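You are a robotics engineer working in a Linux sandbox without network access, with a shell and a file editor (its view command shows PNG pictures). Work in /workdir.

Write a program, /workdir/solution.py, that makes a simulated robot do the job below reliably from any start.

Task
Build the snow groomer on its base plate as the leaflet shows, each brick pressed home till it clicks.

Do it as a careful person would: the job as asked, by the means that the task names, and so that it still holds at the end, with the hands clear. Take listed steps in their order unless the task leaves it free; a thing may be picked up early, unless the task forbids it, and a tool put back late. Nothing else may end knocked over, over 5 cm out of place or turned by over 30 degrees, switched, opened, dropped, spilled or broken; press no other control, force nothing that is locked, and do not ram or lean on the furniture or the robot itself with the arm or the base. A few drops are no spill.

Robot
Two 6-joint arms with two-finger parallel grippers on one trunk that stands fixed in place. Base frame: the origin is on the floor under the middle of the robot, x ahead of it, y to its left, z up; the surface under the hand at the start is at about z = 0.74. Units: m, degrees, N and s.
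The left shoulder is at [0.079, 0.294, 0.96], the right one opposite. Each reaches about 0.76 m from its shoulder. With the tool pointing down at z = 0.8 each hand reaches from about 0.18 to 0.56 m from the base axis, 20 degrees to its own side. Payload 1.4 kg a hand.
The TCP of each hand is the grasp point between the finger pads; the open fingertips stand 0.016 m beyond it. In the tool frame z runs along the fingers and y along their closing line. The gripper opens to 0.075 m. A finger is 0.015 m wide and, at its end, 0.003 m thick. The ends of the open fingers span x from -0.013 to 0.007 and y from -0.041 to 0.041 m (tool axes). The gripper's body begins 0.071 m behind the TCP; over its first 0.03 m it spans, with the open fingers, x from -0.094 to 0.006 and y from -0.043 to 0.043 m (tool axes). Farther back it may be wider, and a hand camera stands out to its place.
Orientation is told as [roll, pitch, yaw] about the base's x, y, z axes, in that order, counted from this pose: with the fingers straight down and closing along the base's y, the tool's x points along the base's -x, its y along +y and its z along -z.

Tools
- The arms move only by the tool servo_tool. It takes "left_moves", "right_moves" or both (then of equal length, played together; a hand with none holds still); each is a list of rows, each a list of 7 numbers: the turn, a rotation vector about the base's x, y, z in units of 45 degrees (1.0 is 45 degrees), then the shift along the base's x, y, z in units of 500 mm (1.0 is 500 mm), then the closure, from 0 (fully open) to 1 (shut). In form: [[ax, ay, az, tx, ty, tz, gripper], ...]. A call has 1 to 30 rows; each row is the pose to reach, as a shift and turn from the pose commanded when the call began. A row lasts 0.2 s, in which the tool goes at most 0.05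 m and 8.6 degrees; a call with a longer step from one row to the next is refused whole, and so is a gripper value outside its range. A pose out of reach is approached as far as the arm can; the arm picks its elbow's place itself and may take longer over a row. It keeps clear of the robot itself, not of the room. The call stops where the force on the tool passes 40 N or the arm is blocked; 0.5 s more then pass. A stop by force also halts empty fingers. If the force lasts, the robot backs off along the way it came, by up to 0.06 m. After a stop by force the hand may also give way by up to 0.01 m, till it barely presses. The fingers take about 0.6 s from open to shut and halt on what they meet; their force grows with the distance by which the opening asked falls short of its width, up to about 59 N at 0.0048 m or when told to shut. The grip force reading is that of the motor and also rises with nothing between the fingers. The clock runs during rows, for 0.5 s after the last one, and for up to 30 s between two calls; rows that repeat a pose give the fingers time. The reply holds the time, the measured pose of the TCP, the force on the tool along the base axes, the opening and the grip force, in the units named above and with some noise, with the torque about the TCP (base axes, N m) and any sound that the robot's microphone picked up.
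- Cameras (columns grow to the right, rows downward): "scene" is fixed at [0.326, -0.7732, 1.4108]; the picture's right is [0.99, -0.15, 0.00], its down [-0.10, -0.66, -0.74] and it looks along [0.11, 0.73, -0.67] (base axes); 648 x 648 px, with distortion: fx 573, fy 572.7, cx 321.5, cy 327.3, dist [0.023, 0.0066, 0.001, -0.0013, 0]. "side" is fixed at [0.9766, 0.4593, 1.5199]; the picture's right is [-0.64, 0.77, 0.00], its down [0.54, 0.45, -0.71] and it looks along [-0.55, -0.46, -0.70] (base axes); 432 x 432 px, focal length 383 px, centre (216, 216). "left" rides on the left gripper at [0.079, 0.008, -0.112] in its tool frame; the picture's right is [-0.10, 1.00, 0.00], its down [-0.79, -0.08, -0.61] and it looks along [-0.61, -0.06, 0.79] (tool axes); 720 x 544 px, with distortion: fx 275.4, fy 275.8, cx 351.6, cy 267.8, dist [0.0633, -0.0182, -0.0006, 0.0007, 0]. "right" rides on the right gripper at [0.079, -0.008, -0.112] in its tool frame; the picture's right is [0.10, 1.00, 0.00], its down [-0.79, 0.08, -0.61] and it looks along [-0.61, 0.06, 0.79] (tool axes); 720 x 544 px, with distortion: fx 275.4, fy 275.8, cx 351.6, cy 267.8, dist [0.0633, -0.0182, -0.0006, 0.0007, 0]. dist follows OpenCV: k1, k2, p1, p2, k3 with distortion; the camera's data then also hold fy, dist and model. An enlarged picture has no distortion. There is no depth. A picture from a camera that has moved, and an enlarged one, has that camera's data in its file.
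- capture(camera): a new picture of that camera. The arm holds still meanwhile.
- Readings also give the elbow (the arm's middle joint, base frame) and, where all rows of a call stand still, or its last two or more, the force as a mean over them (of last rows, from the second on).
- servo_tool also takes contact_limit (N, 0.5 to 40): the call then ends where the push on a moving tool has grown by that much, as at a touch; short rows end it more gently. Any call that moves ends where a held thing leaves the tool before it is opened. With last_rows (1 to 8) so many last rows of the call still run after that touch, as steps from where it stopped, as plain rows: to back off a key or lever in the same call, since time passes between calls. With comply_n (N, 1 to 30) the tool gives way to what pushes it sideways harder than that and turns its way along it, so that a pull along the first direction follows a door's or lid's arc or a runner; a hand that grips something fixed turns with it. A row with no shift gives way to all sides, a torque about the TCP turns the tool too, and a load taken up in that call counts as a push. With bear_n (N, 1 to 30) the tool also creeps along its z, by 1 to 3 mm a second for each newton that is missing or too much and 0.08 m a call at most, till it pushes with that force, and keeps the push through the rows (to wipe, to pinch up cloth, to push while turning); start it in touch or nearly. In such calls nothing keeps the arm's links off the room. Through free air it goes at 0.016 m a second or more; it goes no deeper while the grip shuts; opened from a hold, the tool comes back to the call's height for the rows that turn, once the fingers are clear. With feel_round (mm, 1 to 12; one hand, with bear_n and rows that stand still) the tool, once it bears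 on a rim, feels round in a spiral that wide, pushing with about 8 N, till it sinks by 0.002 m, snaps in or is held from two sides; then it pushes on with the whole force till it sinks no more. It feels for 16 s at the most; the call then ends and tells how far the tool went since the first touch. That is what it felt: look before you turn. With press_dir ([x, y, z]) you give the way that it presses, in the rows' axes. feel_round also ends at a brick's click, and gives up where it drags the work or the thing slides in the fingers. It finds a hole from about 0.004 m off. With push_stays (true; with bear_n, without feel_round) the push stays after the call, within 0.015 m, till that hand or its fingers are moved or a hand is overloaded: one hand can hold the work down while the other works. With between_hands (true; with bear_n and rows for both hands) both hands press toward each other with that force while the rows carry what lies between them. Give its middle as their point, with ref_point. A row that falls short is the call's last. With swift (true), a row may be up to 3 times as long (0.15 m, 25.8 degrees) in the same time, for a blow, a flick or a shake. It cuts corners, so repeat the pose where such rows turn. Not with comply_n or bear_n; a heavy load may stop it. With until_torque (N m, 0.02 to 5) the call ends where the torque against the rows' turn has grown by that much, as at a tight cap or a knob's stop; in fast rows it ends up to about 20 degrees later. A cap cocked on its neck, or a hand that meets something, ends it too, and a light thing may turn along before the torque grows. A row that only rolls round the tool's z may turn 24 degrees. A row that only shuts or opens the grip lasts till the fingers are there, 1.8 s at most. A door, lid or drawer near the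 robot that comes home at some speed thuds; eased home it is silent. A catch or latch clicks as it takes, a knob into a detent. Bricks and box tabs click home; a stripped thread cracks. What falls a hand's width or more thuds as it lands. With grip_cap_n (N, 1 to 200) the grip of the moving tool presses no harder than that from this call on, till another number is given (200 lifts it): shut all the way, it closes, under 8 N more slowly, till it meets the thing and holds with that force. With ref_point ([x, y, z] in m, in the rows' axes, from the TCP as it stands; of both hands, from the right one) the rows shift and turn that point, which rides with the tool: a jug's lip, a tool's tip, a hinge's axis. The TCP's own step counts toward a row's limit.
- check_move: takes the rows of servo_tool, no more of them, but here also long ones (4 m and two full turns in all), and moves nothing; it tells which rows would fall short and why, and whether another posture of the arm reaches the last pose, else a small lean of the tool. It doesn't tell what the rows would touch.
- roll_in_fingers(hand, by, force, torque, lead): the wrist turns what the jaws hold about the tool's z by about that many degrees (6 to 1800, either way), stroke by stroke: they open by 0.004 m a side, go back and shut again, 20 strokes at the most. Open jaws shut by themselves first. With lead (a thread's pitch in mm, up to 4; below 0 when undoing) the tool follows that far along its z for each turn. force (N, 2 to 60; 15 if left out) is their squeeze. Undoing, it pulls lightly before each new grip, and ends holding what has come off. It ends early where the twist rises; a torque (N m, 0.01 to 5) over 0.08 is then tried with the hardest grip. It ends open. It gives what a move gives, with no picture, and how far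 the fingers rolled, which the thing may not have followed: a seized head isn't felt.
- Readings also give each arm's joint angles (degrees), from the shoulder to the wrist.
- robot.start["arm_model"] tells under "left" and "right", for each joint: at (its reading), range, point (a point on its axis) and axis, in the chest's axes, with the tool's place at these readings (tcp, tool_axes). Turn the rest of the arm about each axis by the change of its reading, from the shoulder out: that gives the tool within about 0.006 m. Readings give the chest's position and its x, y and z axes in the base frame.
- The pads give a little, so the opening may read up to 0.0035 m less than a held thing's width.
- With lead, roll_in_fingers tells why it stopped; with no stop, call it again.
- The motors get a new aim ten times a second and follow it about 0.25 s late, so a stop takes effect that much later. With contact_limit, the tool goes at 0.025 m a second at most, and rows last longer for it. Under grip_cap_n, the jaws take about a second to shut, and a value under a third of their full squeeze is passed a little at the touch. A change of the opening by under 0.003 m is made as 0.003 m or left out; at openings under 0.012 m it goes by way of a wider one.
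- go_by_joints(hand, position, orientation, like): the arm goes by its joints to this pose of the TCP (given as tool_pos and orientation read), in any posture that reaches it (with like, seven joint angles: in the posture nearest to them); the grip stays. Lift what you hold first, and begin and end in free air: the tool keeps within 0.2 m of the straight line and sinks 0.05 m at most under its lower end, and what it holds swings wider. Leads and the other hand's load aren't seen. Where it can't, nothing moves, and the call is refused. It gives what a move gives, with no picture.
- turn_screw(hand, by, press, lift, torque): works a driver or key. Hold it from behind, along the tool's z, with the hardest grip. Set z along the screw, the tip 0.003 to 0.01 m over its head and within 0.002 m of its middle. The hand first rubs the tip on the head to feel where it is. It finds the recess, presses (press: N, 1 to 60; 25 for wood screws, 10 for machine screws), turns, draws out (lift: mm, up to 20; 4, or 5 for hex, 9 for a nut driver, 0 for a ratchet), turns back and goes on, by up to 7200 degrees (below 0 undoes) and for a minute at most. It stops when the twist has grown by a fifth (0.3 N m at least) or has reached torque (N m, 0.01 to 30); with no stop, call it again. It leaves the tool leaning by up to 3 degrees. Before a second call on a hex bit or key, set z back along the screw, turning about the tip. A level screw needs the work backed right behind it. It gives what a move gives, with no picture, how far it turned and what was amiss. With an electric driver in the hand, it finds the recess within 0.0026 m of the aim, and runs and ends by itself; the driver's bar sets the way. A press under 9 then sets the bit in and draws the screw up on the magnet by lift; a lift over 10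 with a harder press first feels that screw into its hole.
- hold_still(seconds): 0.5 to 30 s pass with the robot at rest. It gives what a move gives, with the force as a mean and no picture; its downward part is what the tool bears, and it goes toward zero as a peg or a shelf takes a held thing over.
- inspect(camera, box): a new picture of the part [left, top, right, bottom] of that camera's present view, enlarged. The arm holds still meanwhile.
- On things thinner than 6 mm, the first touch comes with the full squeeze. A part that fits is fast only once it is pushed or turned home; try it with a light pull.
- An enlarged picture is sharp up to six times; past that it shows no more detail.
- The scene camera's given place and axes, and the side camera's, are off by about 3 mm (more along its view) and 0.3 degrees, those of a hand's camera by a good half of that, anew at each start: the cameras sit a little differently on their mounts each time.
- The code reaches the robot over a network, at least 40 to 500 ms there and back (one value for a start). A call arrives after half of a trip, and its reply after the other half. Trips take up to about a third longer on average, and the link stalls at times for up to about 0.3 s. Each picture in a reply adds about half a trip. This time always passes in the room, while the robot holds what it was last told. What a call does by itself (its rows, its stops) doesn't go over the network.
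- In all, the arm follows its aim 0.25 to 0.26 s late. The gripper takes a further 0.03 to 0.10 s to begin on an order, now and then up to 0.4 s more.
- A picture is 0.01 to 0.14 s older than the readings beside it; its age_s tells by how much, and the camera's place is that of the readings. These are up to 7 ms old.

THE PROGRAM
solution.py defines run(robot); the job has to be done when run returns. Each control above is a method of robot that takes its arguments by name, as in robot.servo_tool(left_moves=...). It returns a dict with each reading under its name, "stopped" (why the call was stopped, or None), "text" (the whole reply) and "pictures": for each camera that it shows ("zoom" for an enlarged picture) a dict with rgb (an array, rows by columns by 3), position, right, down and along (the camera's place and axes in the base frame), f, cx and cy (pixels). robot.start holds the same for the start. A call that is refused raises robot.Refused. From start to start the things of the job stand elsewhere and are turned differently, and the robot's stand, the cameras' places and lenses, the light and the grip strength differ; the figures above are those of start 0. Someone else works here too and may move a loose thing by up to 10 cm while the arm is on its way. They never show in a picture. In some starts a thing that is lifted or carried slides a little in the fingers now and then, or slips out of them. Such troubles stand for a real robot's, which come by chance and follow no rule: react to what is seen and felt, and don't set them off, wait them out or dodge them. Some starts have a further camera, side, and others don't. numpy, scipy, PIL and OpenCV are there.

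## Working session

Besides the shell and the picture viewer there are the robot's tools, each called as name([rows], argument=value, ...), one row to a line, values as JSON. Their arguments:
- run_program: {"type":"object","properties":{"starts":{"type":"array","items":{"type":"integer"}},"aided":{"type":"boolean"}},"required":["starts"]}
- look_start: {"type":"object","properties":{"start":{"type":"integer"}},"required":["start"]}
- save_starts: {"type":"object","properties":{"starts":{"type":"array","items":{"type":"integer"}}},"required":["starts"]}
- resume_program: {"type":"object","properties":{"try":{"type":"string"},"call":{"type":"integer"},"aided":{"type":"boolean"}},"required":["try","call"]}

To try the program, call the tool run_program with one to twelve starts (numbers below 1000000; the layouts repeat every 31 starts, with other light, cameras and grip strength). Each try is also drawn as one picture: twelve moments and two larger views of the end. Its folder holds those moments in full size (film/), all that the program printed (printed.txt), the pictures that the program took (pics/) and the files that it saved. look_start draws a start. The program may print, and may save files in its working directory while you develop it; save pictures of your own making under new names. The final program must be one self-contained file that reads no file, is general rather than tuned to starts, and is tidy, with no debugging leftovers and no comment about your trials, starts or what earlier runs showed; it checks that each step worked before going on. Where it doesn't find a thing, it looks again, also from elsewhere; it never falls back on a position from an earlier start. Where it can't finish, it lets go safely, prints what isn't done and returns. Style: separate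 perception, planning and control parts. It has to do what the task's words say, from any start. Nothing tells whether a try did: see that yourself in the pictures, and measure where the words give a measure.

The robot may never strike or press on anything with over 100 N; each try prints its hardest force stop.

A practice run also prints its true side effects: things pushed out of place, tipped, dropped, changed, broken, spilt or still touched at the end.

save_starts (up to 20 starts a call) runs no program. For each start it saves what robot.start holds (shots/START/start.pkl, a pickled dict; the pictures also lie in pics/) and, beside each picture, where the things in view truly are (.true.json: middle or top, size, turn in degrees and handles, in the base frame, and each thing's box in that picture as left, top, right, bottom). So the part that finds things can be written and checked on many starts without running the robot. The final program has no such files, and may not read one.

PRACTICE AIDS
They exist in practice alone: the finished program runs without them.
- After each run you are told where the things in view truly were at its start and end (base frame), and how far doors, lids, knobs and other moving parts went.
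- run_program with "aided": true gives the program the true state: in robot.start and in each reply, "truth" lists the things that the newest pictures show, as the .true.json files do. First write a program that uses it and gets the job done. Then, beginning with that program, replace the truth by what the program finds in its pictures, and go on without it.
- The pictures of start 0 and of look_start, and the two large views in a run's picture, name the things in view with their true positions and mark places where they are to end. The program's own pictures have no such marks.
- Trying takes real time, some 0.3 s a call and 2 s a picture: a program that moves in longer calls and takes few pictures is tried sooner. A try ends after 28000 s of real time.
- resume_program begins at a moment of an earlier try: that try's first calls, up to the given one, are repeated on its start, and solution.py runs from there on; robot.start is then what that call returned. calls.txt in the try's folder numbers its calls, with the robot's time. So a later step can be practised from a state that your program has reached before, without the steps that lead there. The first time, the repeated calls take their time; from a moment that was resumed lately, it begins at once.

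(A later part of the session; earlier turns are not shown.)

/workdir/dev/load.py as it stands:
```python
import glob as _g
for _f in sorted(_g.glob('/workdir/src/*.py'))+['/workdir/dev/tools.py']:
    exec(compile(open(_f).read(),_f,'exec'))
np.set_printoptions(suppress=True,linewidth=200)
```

run_program(starts=[245,246,247,248,249,250,251,252,253,254])

```text
start 245: the program ran to its end; ended at 1166 s after 775 calls; force stops 1, the hardest at 40 N; side effects: none; picture: runs/064_start245/film.png
truly, at the start (base frame, m): light blue base plate middle [0.6, -0.056, 0.745], turned -92.0 degrees; yellow two-by-four sloped brick middle [0.423, -0.279, 0.752], turned 8.0 degrees; grey two-by-four brick middle [0.595, 0.092, 0.752], turned 29.0 degrees; black two-by-two sloped brick middle [0.4, -0.141, 0.752], turned -3.0 degrees; black two-by-two sloped brick middle [0.466, -0.396, 0.752], turned -144.0 degrees; black two-by-four brick middle [0.569, -0.222, 0.752], turned 119.0 degrees; black two-by-four brick middle [0.631, 0.389, 0.752], turned 44.0 degrees; red two-by-six brick middle [0.69, 0.179, 0.752], turned -22.0 degrees; yellow one-by-two brick middle [0.566, 0.195, 0.752], turned -90.0 degrees; yellow one-by-two brick middle [0.493, 0.008, 0.752], turned -24.0 degrees; red two-by-six brick middle [0.421, 0.12, 0.752], turned -67.0 degrees; white two-by-four brick middle [0.471, 0.498, 0.752], turned -48.0 degrees; red two-by-four sloped brick middle [0.494, -0.175, 0.752], turned 172.0 degrees; red two-by-four building plate middle [0.663, -0.277, 0.745], turned -135.0 degrees; orange round brick middle [0.437, 0.382, 0.752], turned 123.0 degrees; grey round brick middle [0.534, 0.257, 0.752], turned 75.0 degrees
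truly, at the end (base frame, m): light blue base plate middle [0.431, -0.077, 0.745], turned -77.0 degrees; yellow two-by-four sloped brick middle [0.413, 0.001, 0.758], turned 103.0 degrees; grey two-by-four brick middle [0.449, -0.154, 0.758], turned -167.0 degrees; black two-by-two sloped brick middle [0.455, -0.038, 0.758], turned 103.0 degrees; black two-by-two sloped brick middle [0.393, -0.053, 0.758], turned 103.0 degrees; black two-by-four brick middle [0.466, -0.085, 0.758], turned -77.0 degrees; black two-by-four brick middle [0.404, -0.099, 0.758], turned -77.0 degrees; red two-by-six brick middle [0.438, -0.108, 0.777], turned 13.0 degrees; yellow one-by-two brick middle [0.394, -0.061, 0.777], turned -167.0 degrees; yellow one-by-two brick middle [0.457, -0.046, 0.777], turned -167.0 degrees; red two-by-six brick middle [0.431, -0.077, 0.777], turned 13.0 degrees; white two-by-four brick middle [0.431, -0.077, 0.796], turned 13.0 degrees; red two-by-four sloped brick middle [0.438, -0.108, 0.797], turned -77.0 degrees; red two-by-four building plate middle [0.431, -0.076, 0.809], turned 13.0 degrees; orange round brick middle [0.431, -0.077, 0.822], turned 13.0 degrees; grey round brick middle [0.46, -0.094, 0.816], turned -171.0 degrees
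the grey 2x4 brick isn't where it was

start 246: the program ran to its end; ended at 1285 s after 776 calls; force stops 0; side effects: none; picture: runs/064_start246/film.png
truly, at the start (base frame, m): light blue base plate middle [0.625, -0.04, 0.745], turned -151.0 degrees; yellow two-by-four sloped brick middle [0.702, -0.386, 0.752], turned 24.0 degrees; grey two-by-four brick middle [0.521, 0.111, 0.752], turned -169.0 degrees; black two-by-two sloped brick middle [0.469, -0.467, 0.752], turned -17.0 degrees; black two-by-two sloped brick middle [0.501, -0.314, 0.752], turned -89.0 degrees; black two-by-four brick middle [0.604, -0.533, 0.752], turned 58.0 degrees; black two-by-four brick middle [0.478, 0.232, 0.752], turned -92.0 degrees; red two-by-six brick middle [0.58, 0.425, 0.752], turned 119.0 degrees; yellow one-by-two brick middle [0.753, 0.263, 0.752], turned -12.0 degrees; yellow one-by-two brick middle [0.425, 0.211, 0.752], turned -33.0 degrees; red two-by-six brick middle [0.547, -0.219, 0.752], turned 180.0 degrees; white two-by-four brick middle [0.43, -0.015, 0.752], turned -150.0 degrees; red two-by-four sloped brick middle [0.433, -0.09, 0.752], turned 92.0 degrees; red two-by-four building plate middle [0.727, -0.241, 0.745], turned 114.0 degrees; orange round brick middle [0.674, 0.171, 0.752], turned -82.0 degrees; grey round brick middle [0.461, 0.156, 0.752], turned -63.0 degrees
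truly, at the end (base frame, m): light blue base plate middle [0.473, -0.161, 0.745], turned -95.0 degrees; yellow two-by-four sloped brick middle [0.479, -0.081, 0.758], turned 85.0 degrees; grey two-by-four brick middle [0.467, -0.241, 0.758], turned 175.0 degrees; black two-by-two sloped brick middle [0.444, -0.127, 0.758], turned 86.0 degrees; black two-by-two sloped brick middle [0.507, -0.132, 0.758], turned 85.0 degrees; black two-by-four brick middle [0.504, -0.18, 0.758], turned -95.0 degrees; black two-by-four brick middle [0.44, -0.175, 0.758], turned 85.0 degrees; red two-by-six brick middle [0.47, -0.193, 0.777], turned -5.0 degrees; yellow one-by-two brick middle [0.443, -0.135, 0.777], turned 175.0 degrees; yellow one-by-two brick middle [0.507, -0.14, 0.777], turned 176.0 degrees; red two-by-six brick middle [0.473, -0.161, 0.777], turned -5.0 degrees; white two-by-four brick middle [0.473, -0.161, 0.796], turned 175.0 degrees; red two-by-four sloped brick middle [0.47, -0.193, 0.797], turned -95.0 degrees; red two-by-four building plate middle [0.473, -0.161, 0.809], turned -5.0 degrees; orange round brick middle [0.473, -0.161, 0.822], turned 85.0 degrees; grey round brick middle [0.495, -0.187, 0.816], turned 28.0 degrees

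start 247: the program ran to its end; ended at 1210 s after 694 calls; force stops 0; side effects: none; picture: runs/064_start247/film.png
truly, at the start (base frame, m): light blue base plate middle [0.573, -0.227, 0.745], turned 32.0 degrees; yellow two-by-four sloped brick middle [0.453, -0.459, 0.752], turned -166.0 degrees; grey two-by-four brick middle [0.533, 0.276, 0.752], turned -160.0 degrees; black two-by-two sloped brick middle [0.408, -0.297, 0.752], turned 11.0 degrees; black two-by-two sloped brick middle [0.424, -0.111, 0.752], turned 15.0 degrees; black two-by-four brick middle [0.382, -0.432, 0.752], turned -110.0 degrees; black two-by-four brick middle [0.491, -0.02, 0.752], turned -137.0 degrees; red two-by-six brick middle [0.576, 0.178, 0.752], turned 121.0 degrees; yellow one-by-two brick middle [0.505, 0.064, 0.752], turned -88.0 degrees; yellow one-by-two brick middle [0.544, 0.386, 0.752], turned -161.0 degrees; red two-by-six brick middle [0.626, -0.451, 0.752], turned -73.0 degrees; white two-by-four brick middle [0.588, 0.011, 0.752], turned 159.0 degrees; red two-by-four sloped brick middle [0.54, -0.509, 0.752], turned 21.0 degrees; red two-by-four building plate middle [0.633, -0.072, 0.745], turned -75.0 degrees; orange round brick middle [0.429, 0.25, 0.752], turned 136.0 degrees; grey round brick middle [0.482, 0.173, 0.752], turned 150.0 degrees
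truly, at the end (base frame, m): light blue base plate middle [0.518, -0.269, 0.745], turned 104.0 degrees; yellow two-by-four sloped brick middle [0.538, -0.346, 0.758], turned -76.0 degrees; grey two-by-four brick middle [0.499, -0.191, 0.758], turned 14.0 degrees; black two-by-two sloped brick middle [0.557, -0.292, 0.758], turned -76.0 degrees; black two-by-two sloped brick middle [0.495, -0.307, 0.758], turned -76.0 degrees; black two-by-four brick middle [0.484, -0.261, 0.758], turned -76.0 degrees; black two-by-four brick middle [0.546, -0.245, 0.758], turned -76.0 degrees; red two-by-six brick middle [0.519, -0.269, 0.777], turned 14.0 degrees; yellow one-by-two brick middle [0.493, -0.3, 0.777], turned -166.0 degrees; yellow one-by-two brick middle [0.555, -0.284, 0.777], turned 14.0 degrees; red two-by-six brick middle [0.511, -0.238, 0.777], turned -166.0 degrees; white two-by-four brick middle [0.519, -0.269, 0.796], turned 14.0 degrees; red two-by-four sloped brick middle [0.511, -0.238, 0.797], turned 104.0 degrees; red two-by-four building plate middle [0.519, -0.269, 0.809], turned -166.0 degrees; orange round brick middle [0.518, -0.269, 0.822], turned -166.0 degrees; grey round brick middle [0.489, -0.251, 0.816], turned 69.0 degrees

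start 248: the program ran to its end; ended at 1580 s after 927 calls; force stops 15, the hardest at 48 N; side effects: none; picture: runs/064_start248/film.png
truly, at the start (base frame, m): light blue base plate middle [0.548, -0.017, 0.745], turned -160.0 degrees; yellow two-by-four sloped brick middle [0.418, -0.206, 0.752], turned -99.0 degrees; grey two-by-four brick middle [0.662, 0.224, 0.752], turned -75.0 degrees; black two-by-two sloped brick middle [0.595, -0.186, 0.752], turned 104.0 degrees; black two-by-two sloped brick middle [0.329, -0.179, 0.752], turned -136.0 degrees; black two-by-four brick middle [0.372, -0.014, 0.752], turned 128.0 degrees; black two-by-four brick middle [0.42, 0.339, 0.752], turned -141.0 degrees; red two-by-six brick middle [0.565, 0.374, 0.752], turned 102.0 degrees; yellow one-by-two brick middle [0.467, 0.149, 0.752], turned 80.0 degrees; yellow one-by-two brick middle [0.336, 0.224, 0.752], turned 127.0 degrees; red two-by-six brick middle [0.392, -0.409, 0.752], turned -18.0 degrees; white two-by-four brick middle [0.395, 0.426, 0.752], turned -97.0 degrees; red two-by-four sloped brick middle [0.383, -0.266, 0.752], turned 92.0 degrees; red two-by-four building plate middle [0.3, -0.263, 0.745], turned 109.0 degrees; orange round brick middle [0.399, 0.185, 0.752], turned 67.0 degrees; grey round brick middle [0.479, 0.46, 0.752], turned -79.0 degrees
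truly, at the end (base frame, m): light blue base plate middle [0.433, 0.015, 0.745], turned -138.0 degrees; yellow two-by-four sloped brick middle [0.493, 0.068, 0.758], turned 42.0 degrees; grey two-by-four brick middle [0.373, -0.039, 0.758], turned -48.0 degrees; black two-by-two sloped brick middle [0.435, 0.06, 0.758], turned 42.0 degrees; black two-by-two sloped brick middle [0.478, 0.012, 0.758], turned 42.0 degrees; black two-by-four brick middle [0.4, 0.028, 0.758], turned -138.0 degrees; black two-by-four brick middle [0.442, -0.02, 0.758], turned 42.0 degrees; red two-by-six brick middle [0.409, -0.007, 0.777], turned 132.0 degrees; yellow one-by-two brick middle [0.429, 0.055, 0.777], turned 132.0 degrees; yellow one-by-two brick middle [0.472, 0.007, 0.777], turned -48.0 degrees; red two-by-six brick middle [0.433, 0.015, 0.777], turned 132.0 degrees; white two-by-four brick middle [0.433, 0.015, 0.797], turned -48.0 degrees; red two-by-four sloped brick middle [0.409, -0.007, 0.797], turned -138.0 degrees; red two-by-four building plate middle [0.433, 0.015, 0.809], turned 132.0 degrees; orange round brick middle [0.433, 0.015, 0.822], turned -48.0 degrees; grey round brick middle [0.431, -0.019, 0.816], turned 97.0 degrees
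the black 2x4 brick isn't where it was
a click wasn't heard; it may have come during a picture, and pressing again has brought no other

start 249: the program ran to its end; ended at 1400 s after 736 calls; force stops 0; side effects: none; picture: runs/064_start249/film.png
truly, at the start (base frame, m): light blue base plate middle [0.447, -0.015, 0.745], turned 5.0 degrees; yellow two-by-four sloped brick middle [0.556, -0.213, 0.752], turned -1.0 degrees; grey two-by-four brick middle [0.538, 0.189, 0.752], turned -146.0 degrees; black two-by-two sloped brick middle [0.408, -0.467, 0.752], turned 164.0 degrees; black two-by-two sloped brick middle [0.386, -0.274, 0.752], turned -128.0 degrees; black two-by-four brick middle [0.623, -0.385, 0.752], turned -131.0 degrees; black two-by-four brick middle [0.433, 0.214, 0.752], turned -95.0 degrees; red two-by-six brick middle [0.493, 0.464, 0.752], turned -130.0 degrees; yellow one-by-two brick middle [0.533, -0.123, 0.752], turned -160.0 degrees; yellow one-by-two brick middle [0.729, 0.257, 0.752], turned -78.0 degrees; red two-by-six brick middle [0.409, -0.197, 0.752], turned -153.0 degrees; white two-by-four brick middle [0.615, 0.097, 0.752], turned 60.0 degrees; red two-by-four sloped brick middle [0.655, -0.147, 0.752], turned -23.0 degrees; red two-by-four building plate middle [0.623, -0.509, 0.745], turned 99.0 degrees; orange round brick middle [0.514, 0.095, 0.752], turned 9.0 degrees; grey round brick middle [0.374, 0.092, 0.752], turned 125.0 degrees
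truly, at the end (base frame, m): light blue base plate middle [0.454, -0.113, 0.745], turned 89.0 degrees; yellow two-by-four sloped brick middle [0.455, -0.033, 0.758], turned 89.0 degrees; grey two-by-four brick middle [0.452, -0.193, 0.758], turned -1.0 degrees; black two-by-two sloped brick middle [0.422, -0.08, 0.758], turned 89.0 degrees; black two-by-two sloped brick middle [0.486, -0.081, 0.758], turned 89.0 degrees; black two-by-four brick middle [0.421, -0.128, 0.758], turned 89.0 degrees; black two-by-four brick middle [0.485, -0.129, 0.758], turned -91.0 degrees; red two-by-six brick middle [0.453, -0.145, 0.777], turned 179.0 degrees; yellow one-by-two brick middle [0.486, -0.089, 0.777], turned -1.0 degrees; yellow one-by-two brick middle [0.422, -0.088, 0.777], turned -1.0 degrees; red two-by-six brick middle [0.454, -0.113, 0.777], turned 179.0 degrees; white two-by-four brick middle [0.454, -0.113, 0.797], turned 179.0 degrees; red two-by-four sloped brick middle [0.453, -0.145, 0.797], turned -91.0 degrees; red two-by-four building plate middle [0.454, -0.113, 0.809], turned -1.0 degrees; orange round brick middle [0.454, -0.112, 0.822], turned -91.0 degrees; grey round brick middle [0.477, -0.137, 0.816], turned -116.0 degrees

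start 250: the program ran to its end; ended at 1278 s after 640 calls; force stops 0; side effects: none; picture: runs/064_start250/film.png
truly, at the start (base frame, m): light blue base plate middle [0.58, -0.096, 0.745], turned 24.0 degrees; yellow two-by-four sloped brick middle [0.597, -0.489, 0.752], turned -54.0 degrees; grey two-by-four brick middle [0.424, 0.208, 0.752], turned -121.0 degrees; black two-by-two sloped brick middle [0.438, -0.621, 0.752], turned -178.0 degrees; black two-by-two sloped brick middle [0.505, -0.389, 0.752], turned -26.0 degrees; black two-by-four brick middle [0.573, -0.244, 0.752], turned -109.0 degrees; black two-by-four brick middle [0.533, 0.146, 0.752], turned -102.0 degrees; red two-by-six brick middle [0.448, 0.096, 0.752], turned 77.0 degrees; yellow one-by-two brick middle [0.405, -0.099, 0.752], turned -174.0 degrees; yellow one-by-two brick middle [0.356, 0.173, 0.752], turned 92.0 degrees; red two-by-six brick middle [0.363, -0.58, 0.752], turned 84.0 degrees; white two-by-four brick middle [0.429, -0.169, 0.752], turned -103.0 degrees; red two-by-four sloped brick middle [0.413, -0.335, 0.752], turned 165.0 degrees; red two-by-four building plate middle [0.487, -0.493, 0.745], turned -72.0 degrees; orange round brick middle [0.599, 0.045, 0.752], turned -76.0 degrees; grey round brick middle [0.359, 0.046, 0.752], turned 15.0 degrees
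truly, at the end (base frame, m): light blue base plate middle [0.423, -0.159, 0.745], turned 98.0 degrees; yellow two-by-four sloped brick middle [0.434, -0.238, 0.758], turned -82.0 degrees; grey two-by-four brick middle [0.412, -0.079, 0.758], turned -172.0 degrees; black two-by-two sloped brick middle [0.459, -0.186, 0.758], turned -82.0 degrees; black two-by-two sloped brick middle [0.396, -0.195, 0.758], turned -82.0 degrees; black two-by-four brick middle [0.389, -0.147, 0.758], turned -82.0 degrees; black two-by-four brick middle [0.453, -0.138, 0.758], turned -82.0 degrees; red two-by-six brick middle [0.419, -0.127, 0.777], turned 8.0 degrees; yellow one-by-two brick middle [0.395, -0.187, 0.777], turned 8.0 degrees; yellow one-by-two brick middle [0.458, -0.178, 0.777], turned 8.0 degrees; red two-by-six brick middle [0.423, -0.159, 0.777], turned -172.0 degrees; white two-by-four brick middle [0.423, -0.159, 0.797], turned 8.0 degrees; red two-by-four sloped brick middle [0.419, -0.127, 0.797], turned 98.0 degrees; red two-by-four building plate middle [0.423, -0.159, 0.809], turned 8.0 degrees; orange round brick middle [0.423, -0.159, 0.822], turned -82.0 degrees; grey round brick middle [0.396, -0.138, 0.816], turned -52.0 degrees
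the white 2x4 brick isn't where it was

start 251: the program ran to its end; ended at 1088 s after 604 calls; force stops 0; side effects: none; picture: runs/064_start251/film.png
truly, at the start (base frame, m): light blue base plate middle [0.432, -0.115, 0.745], turned 111.0 degrees; yellow two-by-four sloped brick middle [0.612, -0.445, 0.752], turned -164.0 degrees; grey two-by-four brick middle [0.34, 0.2, 0.752], turned -97.0 degrees; black two-by-two sloped brick middle [0.42, -0.413, 0.752], turned 24.0 degrees; black two-by-two sloped brick middle [0.378, -0.336, 0.752], turned 153.0 degrees; black two-by-four brick middle [0.581, -0.1, 0.752], turned -30.0 degrees; black two-by-four brick middle [0.57, 0.118, 0.752], turned 30.0 degrees; red two-by-six brick middle [0.623, 0.234, 0.752], turned -84.0 degrees; yellow one-by-two brick middle [0.39, 0.063, 0.752], turned -9.0 degrees; yellow one-by-two brick middle [0.353, 0.129, 0.752], turned 162.0 degrees; red two-by-six brick middle [0.63, -0.328, 0.752], turned -32.0 degrees; white two-by-four brick middle [0.328, 0.306, 0.752], turned -121.0 degrees; red two-by-four sloped brick middle [0.385, -0.495, 0.752], turned 133.0 degrees; red two-by-four building plate middle [0.497, -0.573, 0.745], turned -70.0 degrees; orange round brick middle [0.397, 0.265, 0.752], turned 77.0 degrees; grey round brick middle [0.292, -0.086, 0.752], turned 132.0 degrees
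truly, at the end (base frame, m): light blue base plate middle [0.442, -0.118, 0.745], turned 111.0 degrees; yellow two-by-four sloped brick middle [0.471, -0.193, 0.758], turned -69.0 degrees; grey two-by-four brick middle [0.413, -0.043, 0.758], turned 21.0 degrees; black two-by-two sloped brick middle [0.483, -0.137, 0.758], turned -69.0 degrees; black two-by-two sloped brick middle [0.424, -0.159, 0.758], turned -69.0 degrees; black two-by-four brick middle [0.466, -0.092, 0.758], turned -69.0 degrees; black two-by-four brick middle [0.406, -0.115, 0.758], turned -69.0 degrees; red two-by-six brick middle [0.431, -0.088, 0.777], turned 21.0 degrees; yellow one-by-two brick middle [0.481, -0.129, 0.777], turned -159.0 degrees; yellow one-by-two brick middle [0.421, -0.152, 0.777], turned 21.0 degrees; red two-by-six brick middle [0.442, -0.118, 0.777], turned -159.0 degrees; white two-by-four brick middle [0.442, -0.118, 0.796], turned -159.0 degrees; red two-by-four sloped brick middle [0.431, -0.088, 0.797], turned 111.0 degrees; red two-by-four building plate middle [0.442, -0.118, 0.809], turned 21.0 degrees; orange round brick middle [0.442, -0.118, 0.822], turned 111.0 degrees; grey round brick middle [0.411, -0.104, 0.816], turned 69.0 degrees
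the grey 2x4 brick isn't where it was

start 252: the program ran to its end; ended at 1151 s after 708 calls; force stops 0; side effects: none; picture: runs/064_start252/film.png
truly, at the start (base frame, m): light blue base plate middle [0.527, -0.096, 0.745], turned 92.0 degrees; yellow two-by-four sloped brick middle [0.495, -0.268, 0.752], turned 83.0 degrees; grey two-by-four brick middle [0.526, 0.09, 0.752], turned -121.0 degrees; black two-by-two sloped brick middle [0.647, -0.402, 0.752], turned -50.0 degrees; black two-by-two sloped brick middle [0.581, -0.453, 0.752], turned 104.0 degrees; black two-by-four brick middle [0.498, -0.402, 0.752], turned 167.0 degrees; black two-by-four brick middle [0.402, -0.02, 0.752], turned -169.0 degrees; red two-by-six brick middle [0.601, 0.359, 0.752], turned -36.0 degrees; yellow one-by-two brick middle [0.677, -0.024, 0.752], turned 180.0 degrees; yellow one-by-two brick middle [0.454, 0.092, 0.752], turned -64.0 degrees; red two-by-six brick middle [0.639, -0.303, 0.752], turned -143.0 degrees; white two-by-four brick middle [0.424, 0.32, 0.752], turned 142.0 degrees; red two-by-four sloped brick middle [0.481, -0.554, 0.752], turned -117.0 degrees; red two-by-four building plate middle [0.373, -0.142, 0.745], turned 90.0 degrees; orange round brick middle [0.374, 0.046, 0.752], turned 122.0 degrees; grey round brick middle [0.517, 0.193, 0.752], turned -179.0 degrees
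truly, at the end (base frame, m): light blue base plate middle [0.487, -0.244, 0.745], turned 75.0 degrees; yellow two-by-four sloped brick middle [0.507, -0.167, 0.758], turned 75.0 degrees; grey two-by-four brick middle [0.466, -0.321, 0.758], turned 165.0 degrees; black two-by-two sloped brick middle [0.464, -0.205, 0.758], turned 75.0 degrees; black two-by-two sloped brick middle [0.526, -0.221, 0.758], turned 75.0 degrees; black two-by-four brick middle [0.513, -0.268, 0.758], turned -105.0 degrees; black two-by-four brick middle [0.451, -0.251, 0.758], turned -105.0 degrees; red two-by-six brick middle [0.478, -0.275, 0.777], turned -15.0 degrees; yellow one-by-two brick middle [0.462, -0.212, 0.777], turned -15.0 degrees; yellow one-by-two brick middle [0.524, -0.229, 0.777], turned -15.0 degrees; red two-by-six brick middle [0.487, -0.244, 0.777], turned -15.0 degrees; white two-by-four brick middle [0.486, -0.244, 0.796], turned -15.0 degrees; red two-by-four sloped brick middle [0.478, -0.275, 0.797], turned -105.0 degrees; red two-by-four building plate middle [0.486, -0.244, 0.809], turned -15.0 degrees; orange round brick middle [0.486, -0.244, 0.822], turned 75.0 degrees; grey round brick middle [0.503, -0.273, 0.816], turned -87.0 degrees
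the right hand touched something on its way down

start 253: the program ran to its end; ended at 1156 s after 699 calls; force stops 1, the hardest at 40 N; side effects: none; picture: runs/064_start253/film.png
truly, at the start (base frame, m): light blue base plate middle [0.489, -0.115, 0.745], turned 94.0 degrees; yellow two-by-four sloped brick middle [0.431, -0.476, 0.752], turned -101.0 degrees; grey two-by-four brick middle [0.339, 0.3, 0.752], turned -15.0 degrees; black two-by-two sloped brick middle [0.709, -0.389, 0.752], turned 18.0 degrees; black two-by-two sloped brick middle [0.474, -0.348, 0.752], turned -5.0 degrees; black two-by-four brick middle [0.66, -0.313, 0.752], turned 117.0 degrees; black two-by-four brick middle [0.436, 0.045, 0.752], turned -96.0 degrees; red two-by-six brick middle [0.421, 0.213, 0.752], turned -127.0 degrees; yellow one-by-two brick middle [0.381, 0.01, 0.752], turned 18.0 degrees; yellow one-by-two brick middle [0.602, 0.057, 0.752], turned 160.0 degrees; red two-by-six brick middle [0.329, -0.411, 0.752], turned 79.0 degrees; white two-by-four brick middle [0.544, 0.325, 0.752], turned 114.0 degrees; red two-by-four sloped brick middle [0.605, -0.508, 0.752], turned 147.0 degrees; red two-by-four building plate middle [0.392, -0.302, 0.745], turned 24.0 degrees; orange round brick middle [0.357, -0.237, 0.752], turned -121.0 degrees; grey round brick middle [0.486, 0.057, 0.752], turned 63.0 degrees
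truly, at the end (base frame, m): light blue base plate middle [0.472, -0.131, 0.745], turned 104.0 degrees; yellow two-by-four sloped brick middle [0.492, -0.208, 0.758], turned -76.0 degrees; grey two-by-four brick middle [0.453, -0.053, 0.758], turned -166.0 degrees; black two-by-two sloped brick middle [0.511, -0.154, 0.758], turned -76.0 degrees; black two-by-two sloped brick middle [0.449, -0.169, 0.758], turned -76.0 degrees; black two-by-four brick middle [0.499, -0.107, 0.758], turned 104.0 degrees; black two-by-four brick middle [0.437, -0.123, 0.758], turned -76.0 degrees; red two-by-six brick middle [0.464, -0.1, 0.777], turned -166.0 degrees; yellow one-by-two brick middle [0.447, -0.162, 0.777], turned 15.0 degrees; yellow one-by-two brick middle [0.509, -0.146, 0.777], turned 14.0 degrees; red two-by-six brick middle [0.472, -0.131, 0.777], turned -166.0 degrees; white two-by-four brick middle [0.472, -0.131, 0.797], turned 14.0 degrees; red two-by-four sloped brick middle [0.464, -0.099, 0.796], turned 104.0 degrees; red two-by-four building plate middle [0.472, -0.131, 0.809], turned 14.0 degrees; orange round brick middle [0.472, -0.131, 0.822], turned -166.0 degrees; grey round brick middle [0.443, -0.113, 0.816], turned 12.0 degrees
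the red 2x4 slope isn't where it was

start 254: the program ran to its end; ended at 1407 s after 811 calls; force stops 4, the hardest at 46 N; side effects: none; picture: runs/064_start254/film.png
truly, at the start (base frame, m): light blue base plate middle [0.499, -0.118, 0.745], turned -6.0 degrees; yellow two-by-four sloped brick middle [0.371, -0.261, 0.752], turned -12.0 degrees; grey two-by-four brick middle [0.442, 0.37, 0.752], turned -10.0 degrees; black two-by-two sloped brick middle [0.651, -0.586, 0.752], turned -141.0 degrees; black two-by-two sloped brick middle [0.405, -0.416, 0.752], turned 30.0 degrees; black two-by-four brick middle [0.45, -0.276, 0.752], turned 90.0 degrees; black two-by-four brick middle [0.561, 0.082, 0.752], turned 58.0 degrees; red two-by-six brick middle [0.54, 0.255, 0.752], turned 75.0 degrees; yellow one-by-two brick middle [0.626, 0.016, 0.752], turned -161.0 degrees; yellow one-by-two brick middle [0.574, 0.149, 0.752], turned 167.0 degrees; red two-by-six brick middle [0.496, -0.436, 0.752], turned -87.0 degrees; white two-by-four brick middle [0.411, 0.203, 0.752], turned 43.0 degrees; red two-by-four sloped brick middle [0.734, -0.385, 0.752], turned 147.0 degrees; red two-by-four building plate middle [0.577, -0.271, 0.745], turned 56.0 degrees; orange round brick middle [0.376, 0.054, 0.752], turned -144.0 degrees; grey round brick middle [0.365, -0.07, 0.752], turned 56.0 degrees
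truly, at the end (base frame, m): light blue base plate middle [0.445, -0.147, 0.745], turned -29.0 degrees; yellow two-by-four sloped brick middle [0.375, -0.109, 0.758], turned 151.0 degrees; grey two-by-four brick middle [0.515, -0.185, 0.758], turned -119.0 degrees; black two-by-two sloped brick middle [0.402, -0.16, 0.758], turned 151.0 degrees; black two-by-two sloped brick middle [0.432, -0.103, 0.758], turned 152.0 degrees; black two-by-four brick middle [0.474, -0.126, 0.758], turned -29.0 degrees; black two-by-four brick middle [0.444, -0.183, 0.758], turned -29.0 degrees; red two-by-six brick middle [0.473, -0.162, 0.777], turned -119.0 degrees; yellow one-by-two brick middle [0.409, -0.164, 0.777], turned -119.0 degrees; yellow one-by-two brick middle [0.439, -0.107, 0.777], turned -118.0 degrees; red two-by-six brick middle [0.445, -0.147, 0.777], turned 61.0 degrees; white two-by-four brick middle [0.445, -0.147, 0.797], turned -119.0 degrees; red two-by-four sloped brick middle [0.473, -0.162, 0.797], turned -28.0 degrees; red two-by-four building plate middle [0.445, -0.147, 0.809], turned 61.0 degrees; orange round brick middle [0.445, -0.147, 0.822], turned 151.0 degrees; grey round brick middle [0.478, -0.137, 0.816], turned 29.0 degrees
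the right hand shut at 27 mm instead of 25 mm
```

```bash
cd /workdir; python3 dev/verify.py <<'E'
245 431 -77 745 -77; 413 1 758 103; 449 -154 758 -167; 455 -38 758 103; 393 -53 758 103; 466 -85 758 -77; 404 -99 758 -77; 438 -108 777 13; 394 -61 777 -167; 457 -46 777 -167; 431 -77 777 13; 431 -77 796 13; 438 -108 797 -77; 431 -76 809 13; 431 -77 822 13; 460 -94 816 -171
246 473 -161 745 -95; 479 -81 758 85; 467 -241 758 175; 444 -127 758 86; 507 -132 758 85; 504 -180 758 -95; 440 -175 758 85; 470 -193 777 -5; 443 -135 777 175; 507 -140 777 176; 473 -161 777 -5; 473 -161 796 175; 470 -193 797 -95; 473 -161 809 -5; 473 -161 822 85; 495 -187 816 28
247 518 -269 745 104; 538 -346 758 -76; 499 -191 758 14; 557 -292 758 -76; 495 -307 758 -76; 484 -261 758 -76; 546 -245 758 -76; 519 -269 777 14; 493 -300 777 -166; 555 -284 777 14; 511 -238 777 -166; 519 -269 796 14; 511 -238 797 104; 519 -269 809 -166; 518 -269 822 -166; 489 -251 816 69
248 433 15 745 -138; 493 68 758 42; 373 -39 758 -48; 435 60 758 42; 478 12 758 42; 400 28 758 -138; 442 -20 758 42; 409 -7 777 132; 429 55 777 132; 472 7 777 -48; 433 15 777 132; 433 15 797 -48; 409 -7 797 -138; 433 15 809 132; 433 15 822 -48; 431 -19 816 97
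249 454 -113 745 89; 455 -33 758 89; 452 -193 758 -1; 422 -80 758 89; 486 -81 758 89; 421 -128 758 89; 485 -129 758 -91; 453 -145 777 179; 486 -89 777 -1; 422 -88 777 -1; 454 -113 777 179; 454 -113 797 179; 453 -145 797 -91; 454 -113 809 -1; 454 -112 822 -91; 477 -137 816 -116
250 423 -159 745 98; 434 -238 758 -82; 412 -79 758 -172; 459 -186 758 -82; 396 -195 758 -82; 389 -147 758 -82; 453 -138 758 -82; 419 -127 777 8; 395 -187 777 8; 458 -178 777 8; 423 -159 777 -172; 423 -159 797 8; 419 -127 797 98; 423 -159 809 8; 423 -159 822 -82; 396 -138 816 -52
251 442 -118 745 111; 471 -193 758 -69; 413 -43 758 21; 483 -137 758 -69; 424 -159 758 -69; 466 -92 758 -69; 406 -115 758 -69; 431 -88 777 21; 481 -129 777 -159; 421 -152 777 21; 442 -118 777 -159; 442 -118 796 -159; 431 -88 797 111; 442 -118 809 21; 442 -118 822 111; 411 -104 816 69
252 487 -244 745 75; 507 -167 758 75; 466 -321 758 165; 464 -205 758 75; 526 -221 758 75; 513 -268 758 -105; 451 -251 758 -105; 478 -275 777 -15; 462 -212 777 -15; 524 -229 777 -15; 487 -244 777 -15; 486 -244 796 -15; 478 -275 797 -105; 486 -244 809 -15; 486 -244 822 75; 503 -273 816 -87
253 472 -131 745 104; 492 -208 758 -76; 453 -53 758 -166; 511 -154 758 -76; 449 -169 758 -76; 499 -107 758 104; 437 -123 758 -76; 464 -100 777 -166; 447 -162 777 15; 509 -146 777 14; 472 -131 777 -166; 472 -131 797 14; 464 -99 796 104; 472 -131 809 14; 472 -131 822 -166; 443 -113 816 12
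254 445 -147 745 -29; 375 -109 758 151; 515 -185 758 -119; 402 -160 758 151; 432 -103 758 152; 474 -126 758 -29; 444 -183 758 -29; 473 -162 777 -119; 409 -164 777 -119; 439 -107 777 -118; 445 -147 777 61; 445 -147 797 -119; 473 -162 797 -28; 445 -147 809 61; 445 -147 822 151; 478 -137 816 29
E
md5sum solution.py bak/063/solution.py runs/064_start245/solution.py
```

```text
245 worst: 1.0 mm aside, 0.8 mm in height, 0 deg OK
246 worst: 1.0 mm aside, 0.8 mm in height, 1 deg OK
247 worst: 1.1 mm aside, 0.8 mm in height, 0 deg OK
248 worst: 0.8 mm aside, 0.8 mm in height, 0 deg OK
249 worst: 1.0 mm aside, 0.8 mm in height, 0 deg OK
250 worst: 0.9 mm aside, 0.8 mm in height, 0 deg OK
251 worst: 0.7 mm aside, 0.8 mm in height, 0 deg OK
252 worst: 1.0 mm aside, 0.8 mm in height, 0 deg OK
253 worst: 1.0 mm aside, 0.8 mm in height, 1 deg OK
254 worst: 0.9 mm aside, 0.8 mm in height, 1 deg OK
64f6c2ba6e2cab88408aa1f7a5bcc9c2  solution.py
64f6c2ba6e2cab88408aa1f7a5bcc9c2  bak/063/solution.py
64f6c2ba6e2cab88408aa1f7a5bcc9c2  runs/064_start245/solution.py
```

View /workdir/runs/064_start248/film.png

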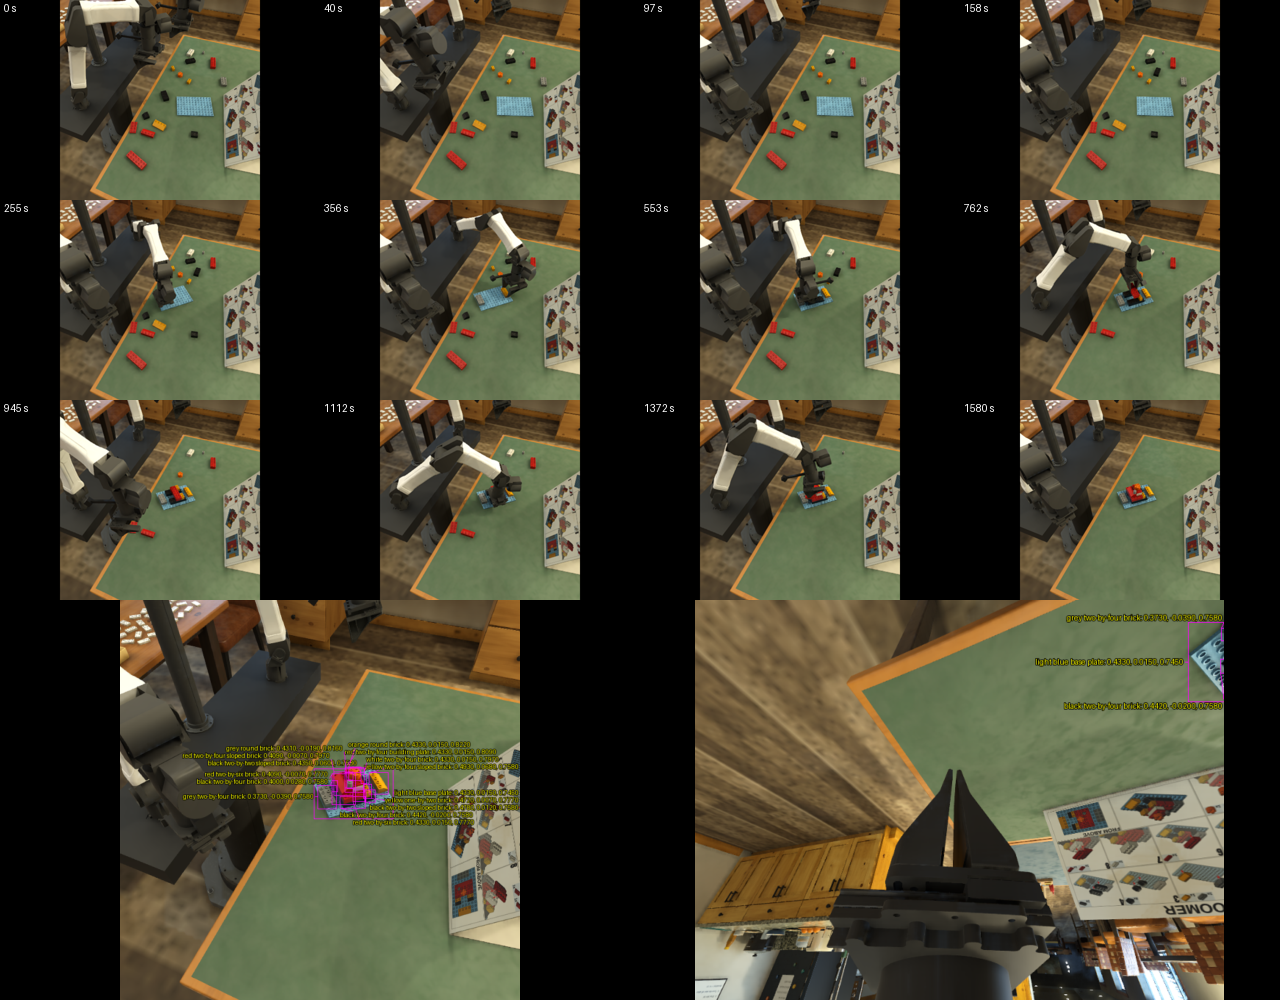

